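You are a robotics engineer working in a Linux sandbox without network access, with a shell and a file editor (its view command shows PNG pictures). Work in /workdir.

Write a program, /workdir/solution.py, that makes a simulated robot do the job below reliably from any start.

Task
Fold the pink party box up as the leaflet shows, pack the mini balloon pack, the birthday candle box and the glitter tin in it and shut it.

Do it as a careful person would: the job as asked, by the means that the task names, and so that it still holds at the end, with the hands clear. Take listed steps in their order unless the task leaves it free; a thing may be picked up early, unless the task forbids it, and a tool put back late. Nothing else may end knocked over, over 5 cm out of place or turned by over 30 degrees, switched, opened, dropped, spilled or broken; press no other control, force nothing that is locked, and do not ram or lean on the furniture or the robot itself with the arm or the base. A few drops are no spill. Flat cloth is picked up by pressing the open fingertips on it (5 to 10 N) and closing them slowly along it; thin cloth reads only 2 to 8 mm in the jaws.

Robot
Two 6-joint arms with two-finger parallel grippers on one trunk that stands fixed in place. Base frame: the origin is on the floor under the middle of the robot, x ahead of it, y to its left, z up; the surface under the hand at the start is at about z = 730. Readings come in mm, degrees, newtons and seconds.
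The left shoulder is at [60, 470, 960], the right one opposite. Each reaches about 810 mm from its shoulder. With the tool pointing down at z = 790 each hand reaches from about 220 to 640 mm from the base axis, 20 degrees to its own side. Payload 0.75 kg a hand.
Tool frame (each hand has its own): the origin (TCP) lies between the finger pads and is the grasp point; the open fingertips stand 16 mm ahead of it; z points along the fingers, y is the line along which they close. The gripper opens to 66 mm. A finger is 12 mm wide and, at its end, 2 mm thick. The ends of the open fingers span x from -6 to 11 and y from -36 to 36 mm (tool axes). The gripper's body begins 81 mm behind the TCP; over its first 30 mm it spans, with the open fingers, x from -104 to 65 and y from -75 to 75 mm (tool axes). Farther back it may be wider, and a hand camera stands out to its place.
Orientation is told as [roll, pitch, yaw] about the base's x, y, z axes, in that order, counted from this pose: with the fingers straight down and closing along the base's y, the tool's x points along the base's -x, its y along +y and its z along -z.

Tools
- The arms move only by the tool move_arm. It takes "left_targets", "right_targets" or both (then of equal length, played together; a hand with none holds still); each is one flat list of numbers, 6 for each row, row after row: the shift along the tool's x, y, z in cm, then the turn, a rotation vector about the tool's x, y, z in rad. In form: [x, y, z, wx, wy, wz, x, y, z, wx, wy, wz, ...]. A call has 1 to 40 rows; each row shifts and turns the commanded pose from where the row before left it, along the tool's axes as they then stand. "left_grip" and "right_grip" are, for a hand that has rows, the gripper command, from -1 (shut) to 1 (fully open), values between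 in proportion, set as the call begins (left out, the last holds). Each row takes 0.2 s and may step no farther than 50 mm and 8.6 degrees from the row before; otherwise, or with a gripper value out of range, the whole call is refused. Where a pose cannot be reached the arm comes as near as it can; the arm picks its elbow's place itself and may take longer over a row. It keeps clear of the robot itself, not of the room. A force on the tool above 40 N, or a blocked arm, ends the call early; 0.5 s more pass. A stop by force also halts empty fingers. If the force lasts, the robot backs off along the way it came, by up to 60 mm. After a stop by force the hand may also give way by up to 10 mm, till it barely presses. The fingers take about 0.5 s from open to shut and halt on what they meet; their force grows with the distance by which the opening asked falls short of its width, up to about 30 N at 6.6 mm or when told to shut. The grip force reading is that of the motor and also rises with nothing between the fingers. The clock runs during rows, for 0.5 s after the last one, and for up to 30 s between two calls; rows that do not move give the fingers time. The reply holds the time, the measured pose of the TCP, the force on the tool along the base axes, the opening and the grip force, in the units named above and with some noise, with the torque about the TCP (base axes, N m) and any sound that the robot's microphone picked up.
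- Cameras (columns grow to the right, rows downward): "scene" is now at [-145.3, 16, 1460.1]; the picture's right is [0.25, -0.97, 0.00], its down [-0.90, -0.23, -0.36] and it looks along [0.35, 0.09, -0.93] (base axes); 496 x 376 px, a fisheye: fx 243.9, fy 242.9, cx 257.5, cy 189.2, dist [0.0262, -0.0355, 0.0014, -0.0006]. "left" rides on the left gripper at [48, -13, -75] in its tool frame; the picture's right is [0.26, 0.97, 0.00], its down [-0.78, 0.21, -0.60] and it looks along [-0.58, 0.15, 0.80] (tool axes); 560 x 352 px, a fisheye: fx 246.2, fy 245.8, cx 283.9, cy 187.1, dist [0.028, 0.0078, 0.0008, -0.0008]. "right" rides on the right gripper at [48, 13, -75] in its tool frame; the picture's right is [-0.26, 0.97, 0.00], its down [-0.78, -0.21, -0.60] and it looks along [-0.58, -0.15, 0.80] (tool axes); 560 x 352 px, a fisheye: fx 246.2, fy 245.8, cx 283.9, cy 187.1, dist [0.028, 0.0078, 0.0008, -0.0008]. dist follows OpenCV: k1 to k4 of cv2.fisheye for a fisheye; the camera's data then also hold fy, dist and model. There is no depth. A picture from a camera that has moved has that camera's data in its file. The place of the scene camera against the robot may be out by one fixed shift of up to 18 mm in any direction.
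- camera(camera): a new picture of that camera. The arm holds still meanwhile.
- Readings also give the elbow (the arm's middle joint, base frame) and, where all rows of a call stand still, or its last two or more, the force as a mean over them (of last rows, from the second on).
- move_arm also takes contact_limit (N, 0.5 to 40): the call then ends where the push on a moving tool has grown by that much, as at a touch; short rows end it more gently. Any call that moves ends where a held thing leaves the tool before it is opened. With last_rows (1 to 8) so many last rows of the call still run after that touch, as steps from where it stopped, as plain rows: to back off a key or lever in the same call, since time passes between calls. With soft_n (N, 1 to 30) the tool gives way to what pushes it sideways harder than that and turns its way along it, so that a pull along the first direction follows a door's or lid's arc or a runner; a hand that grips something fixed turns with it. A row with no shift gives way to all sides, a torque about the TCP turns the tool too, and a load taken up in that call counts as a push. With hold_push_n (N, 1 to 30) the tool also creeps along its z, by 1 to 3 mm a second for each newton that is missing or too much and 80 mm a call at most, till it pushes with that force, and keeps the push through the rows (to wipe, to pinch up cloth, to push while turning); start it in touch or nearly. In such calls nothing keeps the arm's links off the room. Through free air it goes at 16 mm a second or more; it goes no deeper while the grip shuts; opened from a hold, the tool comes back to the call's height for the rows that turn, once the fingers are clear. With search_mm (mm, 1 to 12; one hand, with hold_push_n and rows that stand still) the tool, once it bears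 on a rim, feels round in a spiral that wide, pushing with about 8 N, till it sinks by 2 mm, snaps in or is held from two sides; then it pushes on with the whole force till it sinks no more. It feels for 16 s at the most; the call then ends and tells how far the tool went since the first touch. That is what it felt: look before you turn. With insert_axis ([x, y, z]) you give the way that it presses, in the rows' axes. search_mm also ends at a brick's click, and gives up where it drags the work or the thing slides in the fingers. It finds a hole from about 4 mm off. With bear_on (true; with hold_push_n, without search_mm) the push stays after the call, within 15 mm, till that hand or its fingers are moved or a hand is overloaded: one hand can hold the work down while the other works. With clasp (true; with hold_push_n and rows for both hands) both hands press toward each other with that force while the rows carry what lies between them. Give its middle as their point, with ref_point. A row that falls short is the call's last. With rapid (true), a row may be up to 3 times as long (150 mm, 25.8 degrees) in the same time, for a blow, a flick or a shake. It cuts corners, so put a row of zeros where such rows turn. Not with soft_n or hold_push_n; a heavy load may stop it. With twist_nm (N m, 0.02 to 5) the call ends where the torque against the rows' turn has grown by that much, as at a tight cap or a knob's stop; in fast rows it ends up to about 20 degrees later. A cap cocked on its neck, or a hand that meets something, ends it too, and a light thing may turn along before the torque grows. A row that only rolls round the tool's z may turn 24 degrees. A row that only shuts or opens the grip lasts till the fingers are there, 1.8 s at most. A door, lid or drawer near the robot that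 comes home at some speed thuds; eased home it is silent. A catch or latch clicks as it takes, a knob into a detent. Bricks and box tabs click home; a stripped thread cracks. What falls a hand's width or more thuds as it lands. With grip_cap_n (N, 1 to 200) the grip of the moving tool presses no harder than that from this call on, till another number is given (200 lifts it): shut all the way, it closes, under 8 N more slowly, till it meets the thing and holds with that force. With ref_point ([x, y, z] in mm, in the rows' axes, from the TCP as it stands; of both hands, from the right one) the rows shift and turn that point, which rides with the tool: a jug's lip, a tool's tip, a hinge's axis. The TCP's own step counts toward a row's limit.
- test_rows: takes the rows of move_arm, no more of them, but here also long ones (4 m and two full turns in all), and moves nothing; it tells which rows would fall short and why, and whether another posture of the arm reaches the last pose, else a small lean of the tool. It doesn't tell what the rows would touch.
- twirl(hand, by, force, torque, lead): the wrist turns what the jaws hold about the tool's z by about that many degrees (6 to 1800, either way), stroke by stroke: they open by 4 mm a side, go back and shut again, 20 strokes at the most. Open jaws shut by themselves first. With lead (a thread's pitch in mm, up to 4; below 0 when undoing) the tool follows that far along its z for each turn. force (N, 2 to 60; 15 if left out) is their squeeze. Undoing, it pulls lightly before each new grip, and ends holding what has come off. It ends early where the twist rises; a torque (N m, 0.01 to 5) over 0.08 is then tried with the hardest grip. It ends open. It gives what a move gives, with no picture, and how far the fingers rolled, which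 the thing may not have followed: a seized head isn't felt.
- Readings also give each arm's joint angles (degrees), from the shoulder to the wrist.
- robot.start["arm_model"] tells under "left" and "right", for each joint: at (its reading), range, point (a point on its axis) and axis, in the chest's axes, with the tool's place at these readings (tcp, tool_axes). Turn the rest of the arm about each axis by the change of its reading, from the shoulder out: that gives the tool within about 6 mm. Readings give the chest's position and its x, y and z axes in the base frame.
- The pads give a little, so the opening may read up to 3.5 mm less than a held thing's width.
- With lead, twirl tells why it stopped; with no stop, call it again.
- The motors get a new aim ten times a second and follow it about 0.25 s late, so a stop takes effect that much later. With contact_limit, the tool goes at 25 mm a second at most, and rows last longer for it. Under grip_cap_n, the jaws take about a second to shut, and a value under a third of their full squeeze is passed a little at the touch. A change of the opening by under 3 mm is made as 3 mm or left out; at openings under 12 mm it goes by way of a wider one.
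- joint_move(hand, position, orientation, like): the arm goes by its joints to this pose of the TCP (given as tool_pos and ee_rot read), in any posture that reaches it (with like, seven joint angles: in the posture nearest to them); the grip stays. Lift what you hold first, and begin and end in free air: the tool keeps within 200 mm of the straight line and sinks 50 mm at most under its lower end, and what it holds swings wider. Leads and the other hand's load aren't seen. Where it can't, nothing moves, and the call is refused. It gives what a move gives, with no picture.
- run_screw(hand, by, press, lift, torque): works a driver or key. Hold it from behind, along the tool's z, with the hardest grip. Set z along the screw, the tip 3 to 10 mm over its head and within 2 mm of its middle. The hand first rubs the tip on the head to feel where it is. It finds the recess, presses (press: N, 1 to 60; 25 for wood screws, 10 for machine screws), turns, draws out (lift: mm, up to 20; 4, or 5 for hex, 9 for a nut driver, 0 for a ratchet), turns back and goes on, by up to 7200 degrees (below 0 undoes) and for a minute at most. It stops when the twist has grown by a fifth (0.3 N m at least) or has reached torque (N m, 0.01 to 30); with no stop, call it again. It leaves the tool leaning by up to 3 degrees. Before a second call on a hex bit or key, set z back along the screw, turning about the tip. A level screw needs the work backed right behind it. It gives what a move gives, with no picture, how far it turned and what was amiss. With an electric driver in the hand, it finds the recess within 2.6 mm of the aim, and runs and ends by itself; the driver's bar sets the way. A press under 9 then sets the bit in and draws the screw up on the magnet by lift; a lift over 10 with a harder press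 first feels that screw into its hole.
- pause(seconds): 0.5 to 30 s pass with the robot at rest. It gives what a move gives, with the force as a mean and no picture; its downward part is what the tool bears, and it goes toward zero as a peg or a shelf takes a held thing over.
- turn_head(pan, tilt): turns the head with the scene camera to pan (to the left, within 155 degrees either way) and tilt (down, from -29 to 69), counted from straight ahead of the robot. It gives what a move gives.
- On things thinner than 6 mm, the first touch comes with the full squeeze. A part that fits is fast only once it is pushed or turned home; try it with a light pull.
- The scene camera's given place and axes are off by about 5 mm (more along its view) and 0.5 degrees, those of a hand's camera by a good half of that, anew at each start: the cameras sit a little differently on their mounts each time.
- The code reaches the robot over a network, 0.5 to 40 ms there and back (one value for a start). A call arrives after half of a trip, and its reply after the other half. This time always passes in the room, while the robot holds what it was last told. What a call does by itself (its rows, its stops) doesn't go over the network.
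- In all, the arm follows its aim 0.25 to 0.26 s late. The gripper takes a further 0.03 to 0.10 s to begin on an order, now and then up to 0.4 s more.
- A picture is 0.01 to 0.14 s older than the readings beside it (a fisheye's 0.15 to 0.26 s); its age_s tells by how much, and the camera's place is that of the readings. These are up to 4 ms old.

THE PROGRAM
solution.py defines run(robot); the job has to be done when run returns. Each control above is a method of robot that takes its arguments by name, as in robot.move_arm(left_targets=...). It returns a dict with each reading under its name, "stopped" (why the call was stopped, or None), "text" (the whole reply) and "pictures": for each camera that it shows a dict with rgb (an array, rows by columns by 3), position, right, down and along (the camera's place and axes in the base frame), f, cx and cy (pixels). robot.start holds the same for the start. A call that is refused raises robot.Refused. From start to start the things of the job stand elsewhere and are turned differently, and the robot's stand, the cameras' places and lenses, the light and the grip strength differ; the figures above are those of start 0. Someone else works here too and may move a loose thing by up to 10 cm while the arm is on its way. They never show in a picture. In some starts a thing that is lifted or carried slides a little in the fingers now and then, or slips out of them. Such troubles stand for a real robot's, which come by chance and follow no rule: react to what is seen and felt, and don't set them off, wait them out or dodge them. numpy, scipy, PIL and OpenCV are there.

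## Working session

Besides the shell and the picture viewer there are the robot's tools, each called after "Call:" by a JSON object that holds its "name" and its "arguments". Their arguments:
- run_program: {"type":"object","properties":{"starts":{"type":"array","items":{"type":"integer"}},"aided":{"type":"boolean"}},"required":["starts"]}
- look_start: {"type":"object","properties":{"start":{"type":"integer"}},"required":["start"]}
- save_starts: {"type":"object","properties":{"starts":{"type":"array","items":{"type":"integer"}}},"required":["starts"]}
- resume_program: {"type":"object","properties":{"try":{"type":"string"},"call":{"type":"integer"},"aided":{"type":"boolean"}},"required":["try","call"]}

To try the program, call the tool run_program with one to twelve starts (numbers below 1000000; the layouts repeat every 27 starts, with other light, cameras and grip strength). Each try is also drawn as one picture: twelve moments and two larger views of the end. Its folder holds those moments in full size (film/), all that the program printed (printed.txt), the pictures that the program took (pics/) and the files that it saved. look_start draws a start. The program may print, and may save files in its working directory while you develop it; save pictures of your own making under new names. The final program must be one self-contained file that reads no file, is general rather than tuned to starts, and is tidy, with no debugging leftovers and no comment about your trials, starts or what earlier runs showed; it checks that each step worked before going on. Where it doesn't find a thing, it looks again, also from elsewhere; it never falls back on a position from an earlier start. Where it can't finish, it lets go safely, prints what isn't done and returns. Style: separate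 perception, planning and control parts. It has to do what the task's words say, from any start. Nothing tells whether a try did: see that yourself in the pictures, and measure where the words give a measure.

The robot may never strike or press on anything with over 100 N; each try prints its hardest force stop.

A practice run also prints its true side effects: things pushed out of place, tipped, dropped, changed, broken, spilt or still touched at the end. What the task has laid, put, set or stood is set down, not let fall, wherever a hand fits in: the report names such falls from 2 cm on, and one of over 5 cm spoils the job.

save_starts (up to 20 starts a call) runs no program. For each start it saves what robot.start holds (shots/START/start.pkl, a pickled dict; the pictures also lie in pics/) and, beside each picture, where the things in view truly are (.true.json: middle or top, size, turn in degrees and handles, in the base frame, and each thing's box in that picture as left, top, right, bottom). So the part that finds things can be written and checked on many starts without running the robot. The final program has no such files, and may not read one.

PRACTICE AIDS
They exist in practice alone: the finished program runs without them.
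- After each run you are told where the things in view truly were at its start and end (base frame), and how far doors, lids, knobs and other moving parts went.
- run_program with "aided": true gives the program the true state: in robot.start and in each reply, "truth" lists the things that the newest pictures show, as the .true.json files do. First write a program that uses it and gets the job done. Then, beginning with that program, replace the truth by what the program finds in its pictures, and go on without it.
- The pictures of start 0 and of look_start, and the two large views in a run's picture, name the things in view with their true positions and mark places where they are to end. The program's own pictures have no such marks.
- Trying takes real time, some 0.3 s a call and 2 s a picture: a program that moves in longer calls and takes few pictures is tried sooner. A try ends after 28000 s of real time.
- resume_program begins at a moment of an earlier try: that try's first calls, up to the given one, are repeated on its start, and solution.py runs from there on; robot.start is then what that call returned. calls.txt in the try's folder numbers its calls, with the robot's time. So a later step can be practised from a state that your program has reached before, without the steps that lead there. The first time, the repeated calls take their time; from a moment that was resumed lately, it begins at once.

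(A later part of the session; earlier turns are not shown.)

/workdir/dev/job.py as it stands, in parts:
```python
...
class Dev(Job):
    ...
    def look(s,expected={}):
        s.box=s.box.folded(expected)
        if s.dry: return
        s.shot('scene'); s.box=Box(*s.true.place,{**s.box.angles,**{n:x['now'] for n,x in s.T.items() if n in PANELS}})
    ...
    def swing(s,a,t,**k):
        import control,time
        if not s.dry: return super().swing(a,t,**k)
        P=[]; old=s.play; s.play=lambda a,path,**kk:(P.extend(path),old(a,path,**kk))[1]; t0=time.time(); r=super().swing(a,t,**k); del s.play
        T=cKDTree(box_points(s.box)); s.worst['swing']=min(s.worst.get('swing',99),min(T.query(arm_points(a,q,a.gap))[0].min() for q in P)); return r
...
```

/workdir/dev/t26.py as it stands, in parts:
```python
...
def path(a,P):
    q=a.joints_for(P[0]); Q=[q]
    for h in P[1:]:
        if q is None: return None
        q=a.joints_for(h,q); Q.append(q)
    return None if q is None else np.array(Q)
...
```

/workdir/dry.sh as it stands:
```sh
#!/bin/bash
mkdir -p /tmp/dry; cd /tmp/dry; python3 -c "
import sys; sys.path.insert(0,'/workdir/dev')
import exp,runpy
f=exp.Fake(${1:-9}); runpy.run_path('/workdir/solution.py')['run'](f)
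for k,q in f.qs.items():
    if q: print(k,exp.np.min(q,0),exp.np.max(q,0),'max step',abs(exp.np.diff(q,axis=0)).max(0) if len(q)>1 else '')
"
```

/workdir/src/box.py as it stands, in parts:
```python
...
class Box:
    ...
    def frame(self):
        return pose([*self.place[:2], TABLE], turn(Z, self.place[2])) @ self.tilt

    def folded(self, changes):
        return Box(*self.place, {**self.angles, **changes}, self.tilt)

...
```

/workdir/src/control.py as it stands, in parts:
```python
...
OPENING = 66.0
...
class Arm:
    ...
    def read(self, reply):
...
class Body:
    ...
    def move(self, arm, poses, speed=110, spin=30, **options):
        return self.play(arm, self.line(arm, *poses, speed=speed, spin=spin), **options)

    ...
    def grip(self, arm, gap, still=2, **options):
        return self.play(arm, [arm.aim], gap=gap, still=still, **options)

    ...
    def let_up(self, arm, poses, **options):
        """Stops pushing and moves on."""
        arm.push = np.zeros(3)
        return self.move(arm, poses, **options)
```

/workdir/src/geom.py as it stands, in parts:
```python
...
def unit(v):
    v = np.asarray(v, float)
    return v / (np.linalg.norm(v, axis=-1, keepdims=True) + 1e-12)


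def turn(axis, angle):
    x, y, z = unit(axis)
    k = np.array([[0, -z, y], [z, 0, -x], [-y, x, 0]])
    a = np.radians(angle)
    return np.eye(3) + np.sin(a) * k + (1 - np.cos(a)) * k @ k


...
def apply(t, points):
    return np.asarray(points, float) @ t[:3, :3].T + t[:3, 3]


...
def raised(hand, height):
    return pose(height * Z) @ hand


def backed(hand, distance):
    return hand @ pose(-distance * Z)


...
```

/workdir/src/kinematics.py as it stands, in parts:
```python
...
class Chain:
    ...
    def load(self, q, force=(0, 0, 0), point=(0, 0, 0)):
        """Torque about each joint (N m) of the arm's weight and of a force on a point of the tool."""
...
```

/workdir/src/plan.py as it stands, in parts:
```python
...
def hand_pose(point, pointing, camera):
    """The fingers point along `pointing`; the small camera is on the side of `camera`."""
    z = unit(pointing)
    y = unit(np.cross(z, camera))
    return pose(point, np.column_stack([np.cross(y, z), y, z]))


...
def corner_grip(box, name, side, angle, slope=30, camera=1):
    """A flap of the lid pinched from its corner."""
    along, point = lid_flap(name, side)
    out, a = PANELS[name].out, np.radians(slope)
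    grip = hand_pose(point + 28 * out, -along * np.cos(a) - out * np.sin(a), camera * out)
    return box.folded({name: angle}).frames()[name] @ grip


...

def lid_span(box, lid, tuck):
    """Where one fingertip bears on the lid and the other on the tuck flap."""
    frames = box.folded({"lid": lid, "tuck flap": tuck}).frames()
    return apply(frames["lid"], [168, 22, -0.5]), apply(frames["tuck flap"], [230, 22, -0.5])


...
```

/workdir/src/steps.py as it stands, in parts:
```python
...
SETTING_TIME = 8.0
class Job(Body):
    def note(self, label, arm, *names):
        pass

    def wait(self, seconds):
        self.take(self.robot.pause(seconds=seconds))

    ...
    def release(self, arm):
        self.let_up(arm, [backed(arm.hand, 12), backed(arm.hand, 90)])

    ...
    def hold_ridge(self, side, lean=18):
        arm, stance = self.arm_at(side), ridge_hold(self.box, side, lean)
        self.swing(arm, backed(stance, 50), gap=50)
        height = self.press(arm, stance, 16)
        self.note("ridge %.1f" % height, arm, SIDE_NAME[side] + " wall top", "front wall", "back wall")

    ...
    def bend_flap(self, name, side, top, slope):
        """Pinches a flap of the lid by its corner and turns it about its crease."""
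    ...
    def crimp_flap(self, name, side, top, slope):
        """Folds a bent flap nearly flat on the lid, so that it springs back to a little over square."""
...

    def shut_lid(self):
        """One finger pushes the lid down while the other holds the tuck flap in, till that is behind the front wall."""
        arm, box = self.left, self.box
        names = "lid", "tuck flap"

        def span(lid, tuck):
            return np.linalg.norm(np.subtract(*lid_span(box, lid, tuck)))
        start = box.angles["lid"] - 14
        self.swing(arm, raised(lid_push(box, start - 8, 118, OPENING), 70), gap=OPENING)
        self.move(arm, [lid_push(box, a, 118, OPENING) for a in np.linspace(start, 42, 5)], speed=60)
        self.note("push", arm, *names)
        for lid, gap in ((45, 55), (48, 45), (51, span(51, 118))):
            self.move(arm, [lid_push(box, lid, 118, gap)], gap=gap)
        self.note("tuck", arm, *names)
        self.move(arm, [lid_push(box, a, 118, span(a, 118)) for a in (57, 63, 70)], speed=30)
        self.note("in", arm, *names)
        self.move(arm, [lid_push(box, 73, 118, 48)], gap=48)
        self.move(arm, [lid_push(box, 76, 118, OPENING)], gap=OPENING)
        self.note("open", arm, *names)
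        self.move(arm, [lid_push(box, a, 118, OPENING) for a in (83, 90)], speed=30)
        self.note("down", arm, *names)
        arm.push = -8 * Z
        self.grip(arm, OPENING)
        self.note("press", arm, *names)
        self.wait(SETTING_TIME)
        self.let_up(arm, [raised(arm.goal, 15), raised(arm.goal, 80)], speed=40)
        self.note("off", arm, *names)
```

```bash
cd /workdir && python3 - <<'E'
s=open('src/plan.py').read()
a=s.index('def lid_span')
s=s[:a]+'''TUCKED = 114.0


def lid_span(box, lid, tuck):
    """Where one fingertip bears on the lid and the other on the tuck flap."""
    frames = box.folded({"lid": lid, "tuck flap": tuck}).frames()
    return apply(frames["lid"], [170, 22, -0.5]), apply(frames["tuck flap"], [232, 22, -0.5])


def lid_hand(box, lid, tuck, gap, finger):
    """The jaws astride the tuck flap's crease, with the back finger (1) on the lid or the front one (-1) on the flap."""
    level = unit(np.subtract(*lid_span(box, np.clip(lid, 20, 58), TUCKED)))
    left, tip = box.frame[:3, 1], lid_span(box, lid, tuck)[finger < 0]
    return hand_pose(tip - finger * level * gap / 2, turn(level, -8) @ np.cross(left, level), -left)
'''
open('src/plan.py','w').write(s)
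s=open('src/steps.py').read()
a=s.index('    def shut_lid')
s=s[:a]+'''    def shut_lid(self):
        """One finger pushes the lid down while the other holds the tuck flap in, till that is behind the front wall."""
        arm, box = self.left, self.box
        names = "lid", "tuck flap"
        span = np.linalg.norm(np.subtract(*lid_span(box, 0, TUCKED)))
        lid, tuck = box.angles["lid"], box.angles["tuck flap"] - 10
        start = lid_hand(box, lid, tuck, span, -1)
        self.swing(arm, raised(start, 50), gap=span)
        self.move(arm, [start], speed=60)
        for states in (np.linspace((lid, tuck), (6, 80), 5)[1:], [(10, 95), (16, 107), (24, TUCKED)], [(34, TUCKED), (44, TUCKED)], [(50, TUCKED), (57, TUCKED)], [(63, TUCKED), (70, TUCKED)]):
            self.move(arm, [lid_hand(box, *state, span, -1) for state in states], speed=50)
            self.note("at %d %d" % tuple(states[-1]), arm, *names)
        self.move(arm, [lid_hand(box, 74, TUCKED, 50, 1)], gap=50)
        self.move(arm, [lid_hand(box, 77, TUCKED, OPENING, 1)], gap=OPENING)
        self.note("open", arm, *names)
        self.move(arm, [lid_hand(box, a, TUCKED, OPENING, 1) for a in (83, 90)], speed=30)
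        self.note("down", arm, *names)
        arm.push = -8 * Z
        self.grip(arm, OPENING)
        self.note("press", arm, *names)
        self.wait(SETTING_TIME)
        self.let_up(arm, [raised(arm.goal, 15), raised(arm.goal, 80)], speed=40)
        self.note("off", arm, *names)
'''
open('src/steps.py','w').write(s)
E
cat > solution.py <<'E'
import sys; sys.path.insert(0,'/workdir/dev')
from job import *
A={'front_wall':89,'back_wall':89,'tuck_flap':41}
for s in('left','right'): A.update({s+'_outer_wall':90,s+'_wall_top':79,s+'_inner_wall':101,s+'_front_ear':90,s+'_back_ear':90})
def run(robot):
    g=Dev(robot,(318,103,0),'070_start9',**A); L,R=g.left,g.right
    if g.dry: g.hold_ridge(LEFT,35); g.swing(R,backed(corner_grip(g.box,'tuck flap',RIGHT,41,16),45)); g.watch=True
    g.bend_flap('right lid wing',RIGHT,75,32); g.crimp_flap('right lid wing',RIGHT,160,70)
    g.release(L); g.look(); g.hold_ridge(RIGHT,35); g.look()
    g.bend_flap('left lid wing',LEFT,75,26); g.crimp_flap('left lid wing',LEFT,160,66)
    g.shut_lid(); g.release(R); g.wait(5); g.note('end',L,'lid','tuck flap')
E
./dry.sh 9; grep -nE " 47[2-4]\." runs/070_start9/calls.txt
```

```text
ridge 0.0 l q5 28 swing 24
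grip r f+/rlw -15 f-/rlw -15
bent r q5 29 f+/rlw 1 f-/rlw -15 f+/tf 13
off r q5 29 f+/tf 13 f-/rlw 1 f+/rlw 14
push r lim 27 swing 26 f+/rlw -1 f-/lid 4 f-/rlw 5
crimp r lim 25 f+/rlw -14 f-/lid -32 f-/rlw -1 f+/lid 13 rail/rlw 13
off r lim 26 f+/rlw 3 f-/lid 6 f-/rlw 7
ridge 0.0 r q5 27 f+/low 10 f+/lwt 9 f+/liw 12 f+/llw 8 f-/lfe 13 f-/low 10 f-/lwt 9 f-/liw 12 f+/fw 14 f+/rfe 3 f+/row 0 f+/rwt -0 f+/riw 3 f-/rbe 9 f-/row 0 f-/rwt -0 f-/riw 3 f-/rlw 10
grip l f+/llw -15 f-/llw -15
bent l q5 20 f+/llw -15 f-/llw 1 f-/tf 6
off l q5 20 f-/tf 6 f+/llw 1 f-/llw 14
push l lim 18 swing 25 f-/llw -1 f+/lid 4 f+/llw 5
crimp l lim 19 f+/lid -32 f+/llw -0 f-/llw -14 f-/lid 13 rail/llw 13
off l lim 19 f+/lid 6 f+/llw 7 f-/llw 3
at 6 80 l lim 18 swing 29 f+/tf -20 f-/lid 1 f-/tf 5
at 24 114 l f+/tf -8 f-/lid -20 f-/tf 0
at 44 114 l f-/lid -11 f-/tf -21 rail/tf -1 cam/tf 9
at 57 114 l lim 26 f-/tf -11 rail/tf -10 cam/tf 15
at 70 114 l lim 23 f-/llw 7 rail/tf -17 f+/fw 11
open l q5 30 lim 19 f+/fw 10 f-/llw 8 rail/tf -0
down l plat 20 q5 28 lim 18 f-/llw 4 rail/tf 10
press l plat 16 q5 27 lim 17 f-/llw 4
off l plat 23 q5 28 lim 18 f-/llw 5 rail/tf 7
end l q5 27 f+/rfe 11 f+/row 8 f+/rwt 7 f+/riw 10 f-/row 7 f-/rwt 7 f-/riw 10 f-/rlw 14
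left [   5.2   -8.2   51.5  -29.4   20.3 -157.7] [ 61.8  36.8 136.5 101.1 108.5 158. ] max step [3.1 7.4 7.7 6.4 6.9 8.8]
right [  35.6   13.8   73.2  -33.1   26.8 -146.8] [ 69.   45.5 115.  134.7  94.3  68.9] max step [1.9 5.5 4.  6.7 4.3 9.3]
296:296 472.6 s move_arm
297:297 472.6 s camera
298:298 472.6 s camera
```

Call:
{"name": "resume_program", "arguments": {"try": "070_start9", "call": 298, "aided": true}}

```text
start 9: the program ran to its end; ended at 597 s after 78 calls; force stops 0; side effects: none; picture: runs/072_start9/film.png
truly, at the start (base frame, mm): pink party box middle [358.0, 220.0, 731.0], turned -92.0 degrees; mini balloon pack middle [347.0, -141.0, 747.0], turned 90.0 degrees; pink party box inside top [362.0, 220.0, 733.0], turned -92.0 degrees; birthday candle box middle [517.0, -151.0, 747.0], turned 83.0 degrees; glitter tin middle [432.0, -146.0, 747.0], turned 86.0 degrees; pink party box back wall middle [437.0, 218.0, 731.0], turned to -0.0 degrees (shut 90.0, open 0.0); pink party box right back ear middle [433.0, 116.0, 731.0], turned to 0.0 degrees (shut 90.0, open 0.0); pink party box front wall middle [280.0, 222.0, 731.0], turned to 0.0 degrees (shut 90.0, open 0.0); pink party box right outer wall middle [355.0, 109.0, 731.0], turned to -0.0 degrees (shut 90.0, open 0.0); pink party box left back ear middle [439.0, 320.0, 731.0], turned to 0.0 degrees (shut 90.0, open 0.0); pink party box left outer wall middle [362.0, 331.0, 731.0], turned to -0.0 degrees (shut 90.0, open 0.0); pink party box lid middle [515.0, 215.0, 731.0], turned to -0.0 degrees (shut 90.0, open 0.0); pink party box right wall top middle [354.0, 78.0, 731.0], turned to -0.0 degrees (shut 90.0, open 0.0); pink party box right front ear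 middle [278.0, 120.0, 731.0], turned to -0.0 degrees (shut 90.0, open 0.0); pink party box left wall top middle [362.0, 362.0, 731.0], turned to -0.0 degrees (shut 90.0, open 0.0); pink party box right lid wing middle [513.0, 124.0, 731.0], turned to 0.0 degrees (shut 90.0, open 0.0)
truly, at the end (base frame, mm): pink party box middle [325.0, 106.0, 731.0], turned -89.0 degrees; mini balloon pack middle [331.0, 104.0, 741.0], turned 90.0 degrees; pink party box inside top [329.0, 106.0, 733.0], turned -89.0 degrees; birthday candle box middle [328.0, 102.0, 757.0], turned 88.0 degrees; glitter tin middle [327.0, 102.0, 773.0], turned 69.0 degrees; pink party box lid middle [325.0, 106.0, 784.0], turned to 91.5 degrees (shut 90.0, open 0.0); pink party box right wall top middle [325.0, 26.0, 787.0], turned to 77.9 degrees (shut 90.0, open 0.0); pink party box left wall top middle [324.0, 186.0, 787.0], turned to 81.1 degrees (shut 90.0, open 0.0); pink party box front wall middle [273.0, 106.0, 759.0], turned to 89.3 degrees (shut 90.0, open 0.0); pink party box left lid wing middle [325.0, 175.0, 765.0], turned to 97.7 degrees (shut 90.0, open 0.0); pink party box right outer wall middle [326.0, 23.0, 759.0], turned to 89.6 degrees (shut 90.0, open 0.0); pink party box right inner wall middle [325.0, 30.0, 761.0], turned to 101.1 degrees (shut 90.0, open 0.0); pink party box right lid wing middle [326.0, 36.0, 764.0], turned to 96.4 degrees (shut 90.0, open 0.0); pink party box left inner wall middle [324.0, 183.0, 761.0], turned to 98.0 degrees (shut 90.0, open 0.0); pink party box right front ear middle [296.0, 26.0, 758.0], turned to 89.4 degrees (shut 90.0, open 0.0); pink party box left outer wall middle [324.0, 190.0, 759.0], turned to 89.6 degrees (shut 90.0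, open 0.0)
truly, parts that move: pink party box back wall turns from 90 (shut) to 0 (open) degrees: -0 at the start, -0 to 91.1 on the way, 91.1 at the end; pink party box right back ear turns from 90 (shut) to 0 (open) degrees: 0 at the start, 0 to 90.2 on the way, 89.7 at the end; pink party box front wall turns from 90 (shut) to 0 (open) degrees: 0 at the start, 0 to 89.6 on the way, 89.3 at the end; pink party box right outer wall turns from 90 (shut) to 0 (open) degrees: -0 at the start, -0 to 90.5 on the way, 89.6 at the end; pink party box left back ear turns from 90 (shut) to 0 (open) degrees: 0 at the start, 0 to 90 on the way, 89.4 at the end; pink party box left outer wall turns from 90 (shut) to 0 (open) degrees: -0 at the start, -0 to 90.4 on the way, 89.6 at the end; pink party box lid turns from 90 (shut) to 0 (open) degrees: -0 at the start, -1.5 to 91.5 on the way, 91.5 at the end; pink party box right wall top turns from 90 (shut) to 0 (open) degrees: -0 at the start, -0 to 77.9 on the way, 77.9 at the end
480s grip [50 -100 122] e [-0 0 -2] g1.8 F [-8 -10 2] rlw=-0 [318 103 1] t0
486s bent [24 -80 122] e [1 -1 -1] g1.8 F [-4 -12 2] rlw=75 lid=0 [318 103 1] t0
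491s off [19 -112 160] e [-1 1 -1] g19.8 F [7 9 -2] rlw=36 lid=0 [318 103 1] t0
498s push [39 -57 102] e [-2 -2 -2] g38.1 F [-7 -10 5] rlw=120 lid=-1 [318 104 1] t2
509s crimp [45 -46 102] e [4 -2 -2] g11.7 F [-5 -8 4] rlw=162 lid=-0 [319 104 1] t2
512s off [35 -122 120] e [1 -1 -1] g39.9 F [7 7 -7] rlw=96 lid=-0 [319 103 1] t1
520s ridge 2.5 [-13 -79 63] e [-2 2 -0] g49.5 F [-7 -8 18] rwt=78 fw=90 bw=90 [320 105 2] t0
524s grip [52 101 126] e [1 1 2] g1.8 F [1 1 5] llw=-0 [321 105 2] t0
530s bent [24 80 127] e [2 0 3] g1.8 F [-5 9 6] llw=75 lid=1 [322 105 1] t0
535s off [18 110 163] e [-2 -0 -2] g19.8 F [5 -5 -4] llw=37 lid=1 [322 105 1] t0
542s push [41 54 102] e [-1 1 -2] g38.1 F [-6 5 4] llw=126 lid=-2 [322 105 1] t0
553s crimp [47 42 103] e [5 1 -1] g12.0 F [-5 5 3] llw=164 lid=-1 [322 105 1] t0
556s off [34 115 125] e [-3 -2 1] g39.9 F [6 -2 -6] llw=98 lid=-0 [323 106 1] t0
568s at 6 80 [35 23 157] e [3 1 6] g37.2 F [10 -5 4] lid=8 tf=60 [323 106 1] t0
570s at 24 114 [10 23 130] e [0 1 7] g37.8 F [7 -4 4] lid=23 tf=103 [323 106 1] t0
571s at 44 114 [-15 22 107] e [-4 -0 2] g37.5 F [2 -5 2] lid=46 tf=105 [323 106 1] t0
572s at 57 114 [-25 21 89] e [-5 -1 -1] g37.5 F [2 -6 -0] lid=60 tf=104 [323 106 1] t0
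574s at 70 114 [-30 20 70] e [-4 -1 1] g37.8 F [-2 1 8] lid=78 tf=98 [325 106 0] t0
576s open [-43 22 65] e [2 2 -1] g66.0 F [6 -5 -2] lid=78 tf=98 [325 106 0] t0
578s down [-45 22 53] e [2 1 1] g65.7 F [2 1 5] lid=89 tf=90 [325 106 0] t0
579s press [-47 24 50] e [-0 3 -2] g66.0 F [1 -0 5] lid=92 tf=88 [325 106 0] t0
590s off [-48 21 132] e [-1 0 -0] g65.7 F [0 -0 -5] lid=92 tf=88 [325 106 1] t0
597s end [-48 20 133] e [-1 -1 1] g65.7 F [1 -1 -5] lid=92 tf=88 [325 106 1] t0
```

```bash
cd /workdir; python3 -c "
from PIL import Image
im=Image.open('runs/072_start9/film.png'); print(im.size); im.crop((0,600,1280,1000)).save('v/a.png')"; ls runs/072_start9/pics | tail -5
```

```text
(1280, 1000)
418_scene.png
421_scene.json
421_scene.png
424_scene.json
424_scene.png
```

View /workdir/v/a.png

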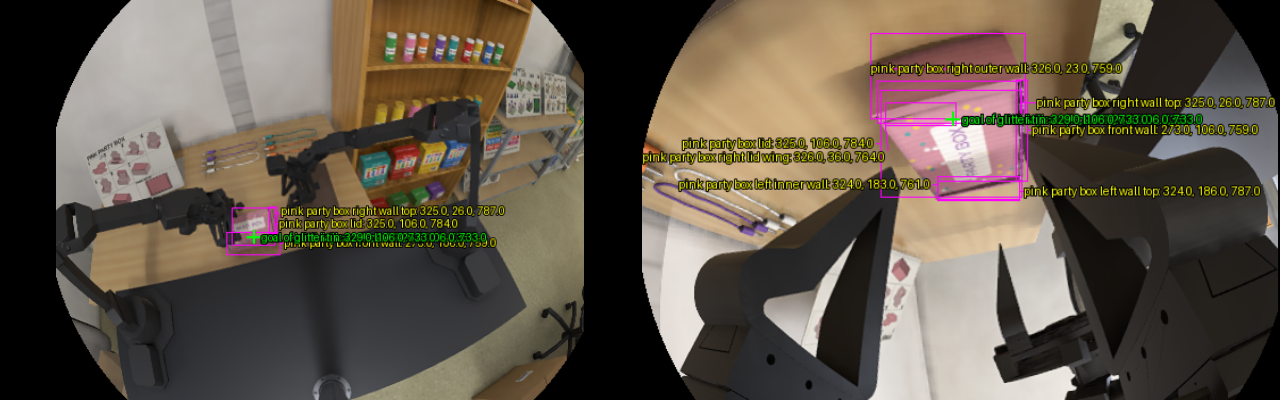

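```bash
cd /workdir && cat dev/flat.py dev/cal3.py dev/cam.py dev/tips.py dev/sheet.py; cat runs/006_start9/solution.py; sed -n '/def drag/,/^def [a-z]*(/p' dev/prims.py; cat shots/9/pics/000_left.json
```

```text
import sys;sys.path.insert(0,'/workdir/dev')
from cam import *; from base import *; from rect import rect
from scipy.optimize import least_squares
from scipy.ndimage import map_coordinates
OUT=[(-106.3,0),(-106.3,80),(-104.5,80),(-104,100),(-90,125),(-58,125),(-54.5,121),(-54,125),(-53,125),(-53,138.3),(-49.5,138.3),(-46,197),(46,197),(49.5,138.3),(53,138.3),(53,125),(58,125),(90,125),(104,100),(104.5,76),(109,74),(114,86),(123,96),(136,107),(152,117),(184,117),(198,72),(206,72),(206,67),(236,67),(249,61),(254.7,48),(254.7,0)]
HALF=[(-106.3,14,-106.3,76),(-104.5,84,-104.2,97),(-101.5,104.5,-92,121.5),(-87,125,-61,125),(-53,128,-53,136),(-49,148,-46.3,193),(-42,197,-12,197),(12,197,42,197),(46.3,193,49,148),(53,136,53,128),(61,125,87,125),(92,121.5,101.5,104.5),(104.2,97,104.4,90),(124,97,136,107),(137,108,149,115.3),(156,117,181,117),(185.3,113,197,76),(211,67,234,67),(254.7,44,254.7,1)]
def pts(H):
    P=[];N=[];I=[]
    for k,(x0,y0,x1,y1) in enumerate(H):
        n=max(2,int(np.hypot(x1-x0,y1-y0)/3)); t=np.linspace(0,1,n)[:,None]
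        p=np.array([x0,y0])*(1-t)+np.array([x1,y1])*t; d=np.array([x1-x0,y1-y0]);d=d/np.linalg.norm(d); nn=np.array([-d[1],d[0]])
        for m in(1,-1):
            P.append(p*[1,m]);N.append(np.tile(nn*[1,m],(n,1)));I+= [k]*n
    P=np.vstack(P);N=np.vstack(N)
    return np.c_[P,np.full(len(P),3.)],np.c_[N,np.zeros(len(N))],np.array(I)
def pinkness(rgb):
    f=rgb.astype(np.float32)+1; s=f.sum(2)
    return (f[...,2]-f[...,1])/s, (f[...,0]-f[...,1])/s, s/3
def coarse(c,cen,yaw):
    s=0.25; im=rect(c,cen,yaw,s=s,X=(-200,340),Y=(-280,280)); b,r,v=pinkness(im)
    ev=np.where(v<65,0,np.where((b>-0.02)&(r>0.06),1,-1)).astype(np.float32); best=(-1e9,)
    poly=np.array(OUT+[(x,-y) for x,y in OUT[::-1]])
    for a in range(-8,9,2):
        p=poly@Rz(a)[:2,:2].T; t=np.zeros((int(440*s),int(460*s)),np.uint8)
        cv2.fillPoly(t,[np.int32(np.c_[230-p[:,1],290-p[:,0]]*s*16)],1,shift=4)
        m=cv2.matchTemplate(ev,t.astype(np.float32),cv2.TM_CCORR); _,mx,_,loc=cv2.minMaxLoc(m)
        if mx>best[0]: best=(mx,a,50-loc[1]/s,50-loc[0]/s)
    return best[1:]
def fit(c,Rb,tb,H=HALF,its=(14,9,6,4,3,2,2)):
    P,N,I=pts(H); b,r,v=pinkness(c['rgb']); b=cv2.GaussianBlur(b,(0,0),0.7)
    a,dx,dy=coarse(c,tb,np.degrees(np.arctan2(Rb[1,0],Rb[0,0])))
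    R=axes(c)@Rb@Rz(a); t=axes(c)@(tb+Rb@[dx,dy,0]-c['position'])
    for w in its:
        uv=projc(c,P@R.T+t); n=projc(c,(P+N*0.5)@R.T+t)-uv; sc=np.linalg.norm(n,axis=1)*2
        tg=projc(c,(P+np.cross(N,[0,0,1])*0.5)@R.T+t)-uv; nn=np.c_[-tg[:,1],tg[:,0]]; nn/=np.linalg.norm(nn,axis=1)[:,None]; sc=(nn*n).sum(1)*2; n=nn*np.sign(sc)[:,None]; sc=abs(sc)
        s=np.arange(-w-3,w+3.01,0.5); q=uv[:,None]+n[:,None]*s[None,:,None]
        g=lambda im:map_coordinates(im,[q[...,1],q[...,0]],order=1,cval=0)
        B=g(b);V=g(v);Rr=g(r)
        d=B[:,:-12]-B[:,12:]; ok=(np.minimum(V[:,:-12],V[:,12:])>60)&(Rr[:,:-12]>0.05)&(Rr[:,12:]>0.02)
        gr=B[:,4:-8]-B[:,8:-4]
        sco=np.where(ok&(d>0.05),gr,0); j=sco.argmax(1); good=(sco.max(1)>0.02)&(j>0)&(j<sco.shape[1]-1)
        j=np.clip(j,1,sco.shape[1]-2); a=np.arange(len(j)); y0,y1,y2=gr[a,j-1],gr[a,j],gr[a,j+1]
        off=s[6:-6][j]+0.5*np.clip(0.5*(y0-y2)/(y0-2*y1+y2-1e-9),-1,1); tgt=uv+n*off[:,None]
        if good.sum()<60: return None
        def res(x):
            Rn=Ro.from_rotvec(x[:3]).as_matrix()@R
            return ((projc(c,P[good]@Rn.T+t+x[3:])-tgt[good])*n[good]).sum(1)
        sol=least_squares(res,np.zeros(6),loss='cauchy',f_scale=max(0.5,w/5),x_scale=[.01]*3+[1]*3)
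        R=Ro.from_rotvec(sol.x[:3]).as_matrix()@R; t=t+sol.x[3:]
    e=res(np.zeros(6))
    c2=dict(c); A=R@Rb.T; c2['right'],c2['down'],c2['along']=A; c2['position']=tb-A.T@t
    facing=((Rb.T@(c2['position']-tb)-P)*N).sum(1)/np.linalg.norm(Rb.T@(c2['position']-tb)-P,axis=1)
    return dict(c=c2,e=e,P=P[good],N=N[good],n=n[good],tgt=tgt[good],I=I[good],sc=sc[good],facing=facing[good])
def things(o):
    t=o['truth']; t=t['things'] if isinstance(t,dict) else t
    return {x['name']:x for x in t}
if __name__=='__main__':
  for run in sys.argv[1:]:
    log=readlog(run); t=things(log[0][4])['pink party box']; Rb=Rz(t['yaw']+90);tb=np.array(t['centre'][:2]+[730.]); out=[]
    for n,tag,name,k,o in log:
        if name=='move_arm': last=o
        if name=='note:cmd': cmd=k
        if name=='camera':
            c=o['pictures'][k['camera']]; r=fit(c,Rb,tb)
            if r is None: continue
            r.update(side=k['camera'],last=last,c0={a:b for a,b in c.items() if a!='rgb'},cmd=cmd,num=n); r['c'].pop('rgb'); out.append(r)
    pickle.dump((log[0][4],Rb,tb,out),open(run+'/fits.pkl','wb'))
    print(len(out),np.round([np.median(abs(r['e'])) for r in out],1),[len(r['e']) for r in out])
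    I,e,f=[np.concatenate([r[k] for r in out]) for k in('I','e','facing')]; sc=np.concatenate([r['sc'] for r in out])
    print([round(float(np.median((-e/sc)[I==k])),2) for k in range(len(HALF))])
    print([round(float(np.median((-e/sc)[(f>a)&(f<a+.3)])),2) for a in np.arange(-.9,.9,.3)])
import sys;sys.path.insert(0,'/workdir/dev')
from cal1 import *
from cal2 import info
from scipy.sparse import lil_matrix
sets=[prep(rn,s) for rn in ['runs/006_start9','runs/006_start13'] for s in('left','right')]
H=np.array(HALF,float); nS=len(H)
def nominal(side):
    m=1 if side=='left' else -1
    al=np.array([-0.58,0.15*m,0.8]); ri=np.array([0.26*m,0.97,0]); return np.array([48,-13*m,-75.])
for K,D,Rc,pc,tb in sets:
    print(np.round(Rc.T,4).tolist())
    for r in D:
        r['Rb']=None
runs=[pickle.load(open(rn+'/fits.pkl','rb'))[1] for rn in ['runs/006_start9','runs/006_start13']]
for K,D,Rc,pc,tb in sets:
    for r in D:
        h=H[r['I']]; a=np.c_[r['P'][:,0],abs(r['P'][:,1])]; r['f']=np.linalg.norm(a-h[:,:2],axis=1)/np.linalg.norm(h[:,2:]-h[:,:2],axis=1)
def res(x,split=False):
    seg=x[:2*nS].reshape(-1,2); k=x[2*nS:2*nS+2]; o=[]
    for i,(K,D,Rc,pc,tb) in enumerate(sets):
        y=x[2*nS+2+i*17:][:17]; Rb=Rz(y[15])@runs[i//2]; pc=nominal(D[0]['side']); oo=[]
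        for r in D:
            p,R=K.fk(r['q']+y[:6]); p=p+y[12:15]; pp=p+R@(pc+y[6:9]); RR=R@Ro.from_rotvec(np.radians(y[9:12])).as_matrix()@Rc
            s=slice(None,None,2); I=r['I'][s]; f=r['f'][s]
            W=(r['P'][s]+r['N'][s]*(seg[I,0]*(1-f)+seg[I,1]*f+k[0]/r['sc'][s]+k[1]*np.maximum(r['facing'][s],0))[:,None])@Rb.T+tb
            c=dict(r['c0']); c['f']=c['f']*(1+y[16]/100); c['fy']=c['fy']*(1+y[16]/100)
            oo.append(((projc(c,(W-pp)@RR)-r['tgt'][s])*r['n'][s]).sum(1))
        if split: print(np.median(abs(np.concatenate(oo))).round(3),y)
        o+=oo+[y/np.array([5]*6+[4]*3+[.5]*3+[10]*3+[.3,1])]
    return np.concatenate(o+[seg.ravel()/3])
s=least_squares(res,np.zeros(2*nS+2+17*4),max_nfev=5,x_scale="jac")
s=least_squares(res,s.x,loss='soft_l1',f_scale=0.4,max_nfev=60,x_scale="jac")
res(s.x,True); print(s.x[2*nS:2*nS+2]); seg=s.x[:2*nS].reshape(-1,2)
d=H[:,2:]-H[:,:2]; d/=np.linalg.norm(d,axis=1)[:,None]; n=np.c_[-d[:,1],d[:,0]]
print(np.round(H+np.c_[n*seg[:,:1],n*seg[:,1:]],1).tolist())
import numpy as np, json, cv2
def load(path):
    c=json.load(open(path[:-4]+'.json')); c['rgb']=cv2.imread(path)[:,:,::-1].copy(); return c
def axes(c): return np.array([c['right'],c['down'],c['along']],float)
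def projc(c,q):
    r=np.hypot(q[...,0],q[...,1])+1e-9; th=np.arctan2(r,q[...,2]); k=c['dist']; t2=th*th
    d=th*(1+t2*(k[0]+t2*(k[1]+t2*(k[2]+t2*k[3]))))
    return np.stack([c['cx']+c['f']*d*q[...,0]/r,c['cy']+c['fy']*d*q[...,1]/r],-1)
def proj(c,P): return projc(c,(np.asarray(P,float)-c['position'])@axes(c).T)
def rayc(c,uv):
    uv=np.asarray(uv,float); x=(uv[...,0]-c['cx'])/c['f']; y=(uv[...,1]-c['cy'])/c['fy']; d=np.hypot(x,y)+1e-9; k=c['dist']; th=d.copy()
    for i in range(10):
        t2=th*th; th=d/(1+t2*(k[0]+t2*(k[1]+t2*(k[2]+t2*k[3]))))
    return np.stack([np.sin(th)*x/d,np.sin(th)*y/d,np.cos(th)],-1)
def ray(c,uv): return rayc(c,uv)@axes(c)
def onz(c,uv,z):
    d=ray(c,uv); p=np.array(c['position']); return p+d*((z-p[2])/d[...,2])[...,None]
import sys; sys.path.insert(0,'/workdir/dev')
from rig import *
np.set_printoptions(suppress=True,precision=1,linewidth=250)
def dump(run,a,b,side='left',names=('front wall',)):
    log=readlog('runs/'+run); g=Rig.__new__(Rig); g.dry=False; g.box=None; A=Arm(log[0][4],side); A.errors=np.array(CAL[side])
    for n,tag,name,k,o in log:
        g.truth(o)
        if a<=n<=b and 'left_tool_pos' in o:
            A.read(o); h=inverse(g.box.frame)@A.hand; t=[apply(h,[1.2,s*A.gap/2,0]) for s in(1,-1)]
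            print(n,t[0],t[1],'xz%.1f'%np.degrees(h[2,0]),'g',A.gap,o[side+'_gripper_force'],'F',A.force.round(),[g.box.angles[x] for x in names],g.box.place)
if __name__=='__main__':
    dump(sys.argv[1],int(sys.argv[2]),int(sys.argv[3]),*(sys.argv[4:5]),**({'names':sys.argv[5:]} if sys.argv[5:] else {}))
import sys,glob,cv2,numpy as np
run=sys.argv[1] if len(sys.argv)>1 and sys.argv[1]!='-' else sorted(glob.glob('/workdir/runs/*'))[-1]
cam=sys.argv[2] if len(sys.argv)>2 else '*'
fs=[f for f in sorted(glob.glob(run+'/pics/*_%s.png'%cam)) if not f.split('/')[-1].startswith('000')]
if len(sys.argv)>3: fs=eval('fs[%s]'%sys.argv[3]) if ':' in sys.argv[3] else [fs[int(i)] for i in sys.argv[3].split(',')]
cols=int(sys.argv[4]) if len(sys.argv)>4 else 3; sc=float(sys.argv[5]) if len(sys.argv)>5 else 0.8
ims=[]
for f in fs:
    im=cv2.imread(f)
    if 'scene' in f: im=cv2.resize(im[60:236,110:390],(560,352),interpolation=cv2.INTER_CUBIC)
    else: im=im[::-1,::-1].copy()
    im=cv2.resize(im,None,fx=sc,fy=sc,interpolation=cv2.INTER_AREA if sc<1 else cv2.INTER_CUBIC); cv2.putText(im,f.split('/')[-1][:5],(5,15),0,0.5,(0,255,255),1); ims.append(im)
while len(ims)%cols: ims.append(ims[0]*0)
cv2.imwrite('/workdir/v/a.png',np.vstack([np.hstack(ims[i:i+cols]) for i in range(0,len(ims),cols)]))
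import sys; sys.path.insert(0,'/workdir/dev')
from base import *; from kin import *
def run(robot):
    robot=Logged(robot)
    L=Arm(robot,'left'); R=Arm(robot,'right')
    T={t['name']:t for t in robot.start['truth']['things']} if isinstance(robot.start['truth'],dict) else {t['name']:t for t in robot.start['truth']}
    c=np.array(T['pink party box']['centre'])
    rng=np.random.default_rng(0)
    R.go([330,-200,1000],rot([0,0,0]))
    for A in (L,R):
        K=Kin(robot.start,A.side); q=K.at.copy(); n=0; tries=0
        while n<(40 if A is L else 16) and tries<20000:
            tries+=1
            if A is L:
                yaw=np.interp(n,[0,10,30,40],[0,-130,110,0])+rng.uniform(-10,10); tilt=Ry(rng.uniform(-35,35))@Rx(rng.uniform(-35,35))
                Rm=tilt@Rz(yaw)@R0
            else:
                yaw=rng.uniform(0,130); Rm=Rz(rng.uniform(50,100))@Ry(-rng.uniform(15,60))@Rz(yaw-70)@R0
            tgt=c+[rng.uniform(0,80),rng.uniform(-70,70),0]
            look=Rm@np.array([-0.3,0,1]); d=rng.uniform(150,260)
            p=tgt-look*d-Rm@np.array([48,0,-75])
            if p[2]<790 or (p-Rm[:,2]*150)[0]<270: continue
            ok=True; q2=q
            for f in np.linspace(0,1,5)[1:]:
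                pp=A.p+(p-A.p)*f; RR=A.R@Ro.from_rotvec(Ro.from_matrix(A.R.T@Rm).as_rotvec()*f).as_matrix()
                q2=K.ik(pp,RR,q2)
                if np.linalg.norm(K.fk(q2)[0]-pp)>0.1 or (q2<K.rng[:,0]+8).any() or (q2>K.rng[:,1]-5).any() or q2[4]<15 or q2[2]<25: ok=False;break
            if not ok: continue
            q=q2;n+=1
            A.go(p,Rm,still=2); robot.camera(camera=A.side)
        if A is L: L.go([330,480,1000],rot([0,0,0]))
def drag(g,a,v):
    H=g.box.frame@hand_pose([40,0,3],-Z,-Y); g.swing(a,raised(H,50),gap=66); g.press(a,H,8)
    g.move(a,[pose(np.r_[v,0])@a.goal],speed=50); g.let_up(a,[raised(a.hand,50)]); g.assume(g.box.place+np.r_[v,0]); g.show('drag',a)

def wait(g,s): g.take(g.robot.pause(seconds=s))
{"position": [341.0, 197.2, 1058.9], "right": [-0.2522, 0.9675, 0.0185], "down": [0.7859, 0.1937, 0.5873], "along": [0.5646, 0.1626, -0.8092], "f": 246.2, "cx": 283.9, "cy": 187.1, "fy": 245.8, "dist": [0.028, 0.0078, 0.0008, -0.0008], "model": "fisheye", "age_s": 0.18}
```

```bash
cd /workdir && python3 - <<'E'
import cv2,numpy as np
ims=[cv2.imread(f'shots/{i}/pics/000_scene.png')[40:250,90:410] for i in range(27)]+[np.zeros((210,320,3),np.uint8)]
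for i,im in enumerate(ims): cv2.putText(im,str(i),(5,15),0,0.5,(0,255,255),1)
cv2.imwrite('v/a.png',np.vstack([np.hstack(ims[i:i+4]) for i in range(0,28,4)]))
E
python3 - <<'E'
import pickle,json,numpy as np
for i in range(27):
    s=pickle.load(open(f'/workdir/shots/{i}/start.pkl','rb'))
    T={t['name']:t for c in('scene','left','right') for t in json.load(open(f'/workdir/shots/{i}/pics/000_{c}.true.json'))['things']}
    b=T['pink party box']; t=T.get('glitter tin',{})
    print(i,b['centre'][:2],b['yaw']+90,'tin',t.get('centre',[0,0])[:2],'pan',s['head pan, tilt'],'L',np.round(s['left_tool_pos']),'R',np.round(s['right_tool_pos']),[ (n,v['centre'][:2]) for n,v in T.items() if 'pink' not in n and n not in('glitter tin','mini balloon pack','birthday candle box')][:3])
E
```

```text
0 [308.0, 209.0] -8.0 tin [366.0, -154.0] pan [14.6, 68.8] L [ 368.  197. 1005.] R [ 331. -122. 1030.] [('goods board', [366.0, -154.0])]
1 [309.0, 226.0] -8.0 tin [384.0, -160.0] pan [7.1, 57.1] L [ 431.  257. 1010.] R [281. -63. 954.] [('goods board', [384.0, -160.0])]
2 [350.0, 254.0] -4.0 tin [365.0, -152.0] pan [-0.7, 41.8] L [ 393.  289. 1009.] R [ 284.  -48. 1042.] []
3 [349.0, 233.0] 9.0 tin [355.0, -154.0] pan [-26.4, 59.0] L [405. 241. 997.] R [345. -68. 999.] [('goods board', [355.0, -154.0])]
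4 [366.0, 293.0] -17.0 tin [470.0, -108.0] pan [27.6, 57.0] L [ 359.  214. 1001.] R [ 284.  -51. 1016.] []
5 [470.0, 286.0] 3.0 tin [523.0, -154.0] pan [-15.3, 68.0] L [375. 183. 972.] R [ 396. -129.  969.] [('goods board', [523.0, -154.0])]
6 [409.0, 228.0] 16.0 tin [430.0, -153.0] pan [30.4, 66.6] L [446. 287. 965.] R [ 323. -141. 1055.] []
7 [351.0, 246.0] -16.0 tin [366.0, -158.0] pan [-11.0, 68.8] L [ 377.  179. 1006.] R [ 282.  -56. 1021.] [('goods board', [366.0, -158.0])]
8 [341.0, 203.0] -25.0 tin [425.0, -180.0] pan [24.4, 49.4] L [ 324.  142. 1034.] R [ 334. -112. 1049.] [('goods board', [425.0, -180.0])]
9 [358.0, 220.0] -2.0 tin [432.0, -146.0] pan [-18.0, 54.3] L [389. 211. 982.] R [ 325. -138. 1053.] []
10 [378.0, 238.0] 10.0 tin [431.0, -189.0] pan [24.2, 35.2] L [ 320.  153. 1040.] R [ 336. -106. 1044.] [('goods board', [431.0, -189.0])]
11 [335.0, 290.0] -2.0 tin [364.0, -79.0] pan [39.1, 60.5] L [ 403.  396. 1025.] R [286. -29. 933.] [('goods board', [364.0, -79.0])]
12 [328.0, 201.0] -11.0 tin [335.0, -179.0] pan [-9.1, 60.4] L [388. 155. 964.] R [ 330. -126. 1037.] []
13 [399.0, 285.0] 7.0 tin [392.0, -103.0] pan [-6.7, 64.8] L [ 400.  312. 1053.] R [ 349.  -41. 1013.] [('goods board', [392.0, -103.0])]
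14 [437.0, 256.0] 15.0 tin [501.0, -80.0] pan [23.7, 68.8] L [346. 233. 969.] R [ 451. -717.  926.] [('confetti tube', [721.0, -587.0])]
15 [342.0, 213.0] 15.0 tin [456.0, -146.0] pan [1.3, 56.8] L [373. 186. 990.] R [342. -87. 995.] [('goods board', [456.0, -146.0])]
16 [321.0, 210.0] 0.0 tin [397.0, -155.0] pan [-8.4, 36.3] L [376. 182. 983.] R [ 337. -103.  988.] [('goods board', [397.0, -155.0])]
17 [240.0, 206.0] 2.0 tin [384.0, -157.0] pan [3.0, 51.6] L [ 358.  216. 1057.] R [ 396. -130.  956.] [('goods board', [384.0, -157.0]), ('link plug', [618.0, -14.0]), ('link lead', [640.0, -147.0])]
18 [416.0, 221.0] 22.0 tin [434.0, -105.0] pan [-16.9, 67.1] L [ 316.  161. 1062.] R [ 337. -103.  978.] [('goods board', [434.0, -105.0])]
19 [303.0, 259.0] 9.0 tin [350.0, -127.0] pan [-25.4, 68.8] L [356. 271. 961.] R [ 283.  -53. 1044.] []
20 [380.0, 270.0] 1.0 tin [382.0, -91.0] pan [-22.7, 63.1] L [ 357.  218. 1045.] R [284. -44. 934.] [('goods board', [382.0, -91.0])]
21 [297.0, 240.0] 12.0 tin [326.0, -123.0] pan [29.9, 66.6] L [403. 302. 985.] R [ 338. -100.  986.] [('goods board', [326.0, -123.0])]
22 [265.0, 278.0] -36.0 tin [363.0, -151.0] pan [13.3, 38.0] L [ 387.  245. 1032.] R [342. -81. 980.] [('goods board', [363.0, -151.0])]
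23 [388.0, 224.0] -7.0 tin [423.0, -159.0] pan [-17.9, 60.2] L [ 380.  234. 1010.] R [ 328. -131. 1016.] [('goods board', [423.0, -159.0])]
24 [316.0, 146.0] -22.0 tin [368.0, -142.0] pan [-30.1, 68.8] L [380. 173. 985.] R [ 322. -144. 1009.] [('goods board', [368.0, -142.0])]
25 [442.0, 234.0] 31.0 tin [452.0, -131.0] pan [30.5, 68.8] L [ 352.  227. 1060.] R [ 282.  -58. 1048.] [('goods board', [452.0, -131.0])]
26 [366.0, 224.0] 8.0 tin [455.0, -109.0] pan [7.8, 51.3] L [ 309.  173. 1064.] R [ 338. -100.  975.] [('goods board', [455.0, -109.0])]
```

View /workdir/v/a.png

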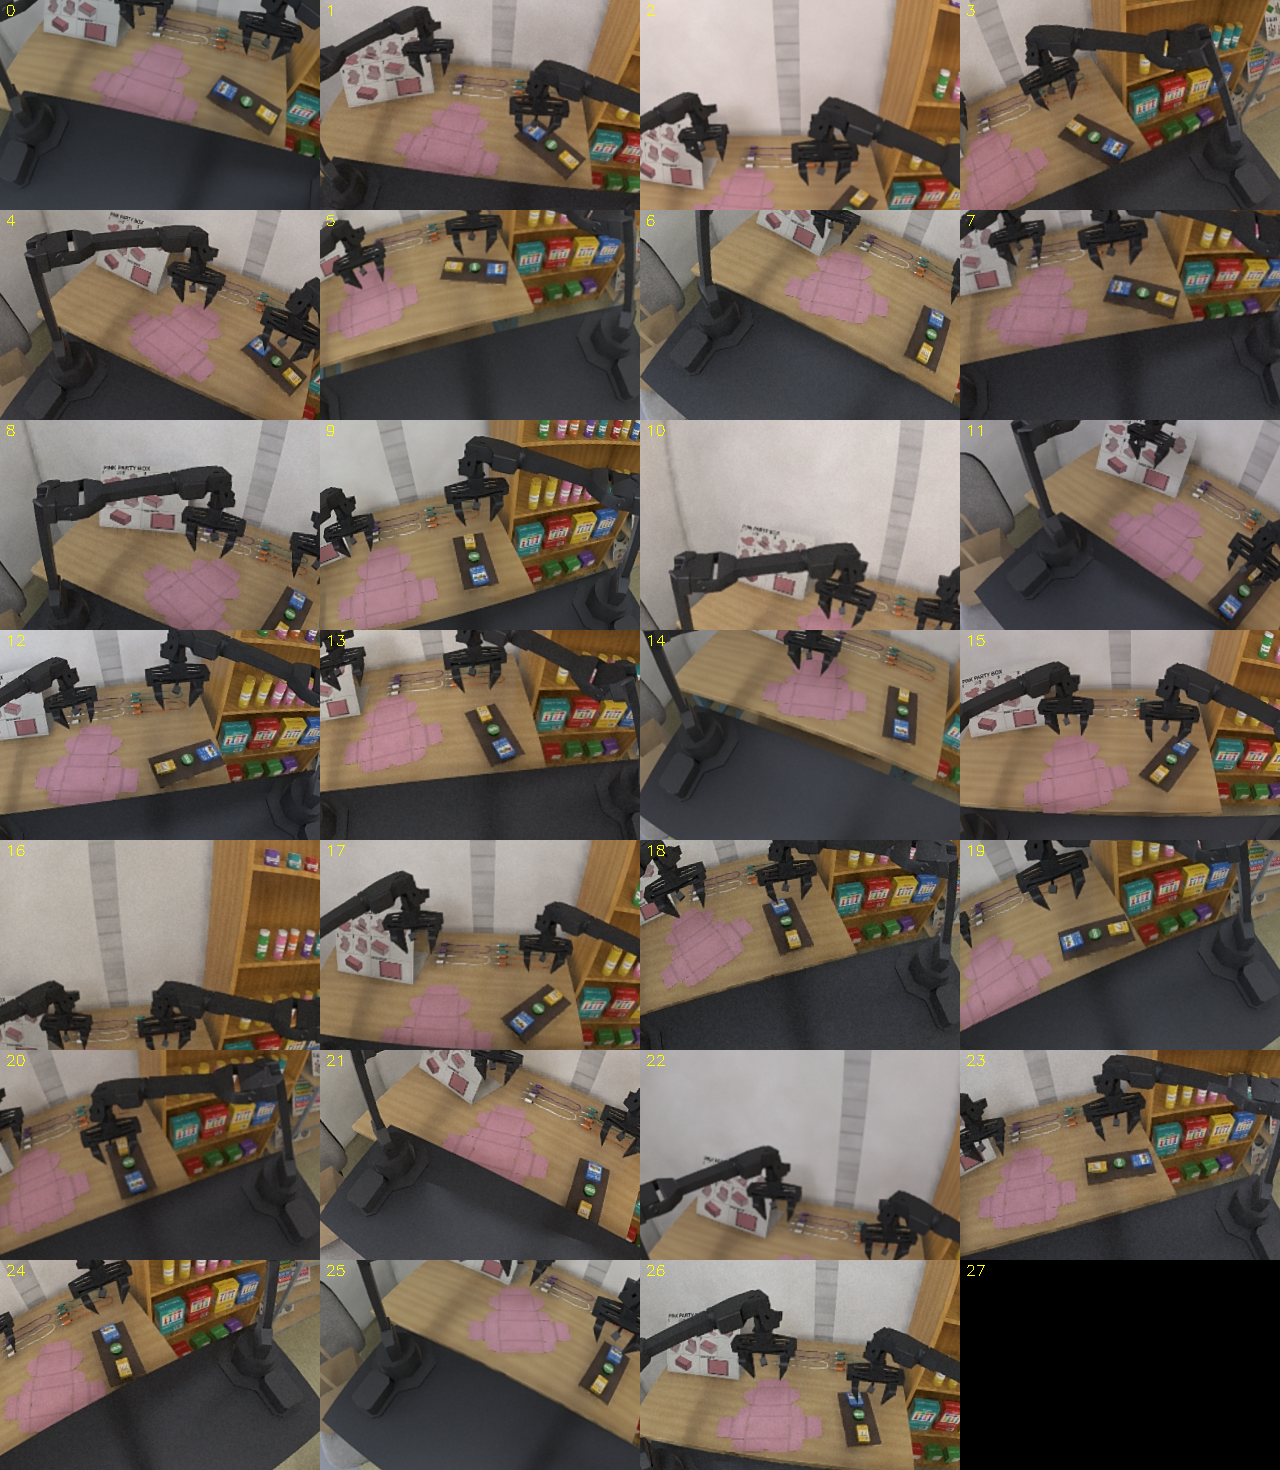

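```bash
cd /workdir && python3 - <<'E'
import cv2,numpy as np,glob
fs=[]
for r in (56,57,60,62,63,67,70,72):
    f=[x for x in sorted(glob.glob('runs/%03d_start9/pics/*.png'%r)) if 'scene' not in x and not x.split('/')[-1].startswith('000')]
    print(r,len(f),len(glob.glob('runs/%03d_start9/pics/*scene.png'%r)))
    fs+=f[::max(1,len(f)//2)][:2]
ims=[cv2.resize(cv2.imread(f),None,fx=.75,fy=.75,interpolation=cv2.INTER_AREA) for f in fs[:15]]
for f,im in zip(fs,ims): cv2.putText(im,f[5:8]+f.split('/')[-1][:6],(5,15),0,0.5,(0,255,255),1)
while len(ims)%3: ims.append(ims[0]*0)
cv2.imwrite('v/a.png',np.vstack([np.hstack(ims[i:i+3]) for i in range(0,len(ims),3)]))
import json
print({json.dumps([t['foot_top_z'] for t in json.load(open(f'shots/{i}/pics/000_scene.true.json'))['things'] if t['name']=='pink party box']) for i in range(27)})
E
```

```text
56 2 16
57 16 41
60 2 13
62 0 12
63 6 17
67 0 25
70 0 39
72 0 31
{'[[730.0, 733.0]]'}
```

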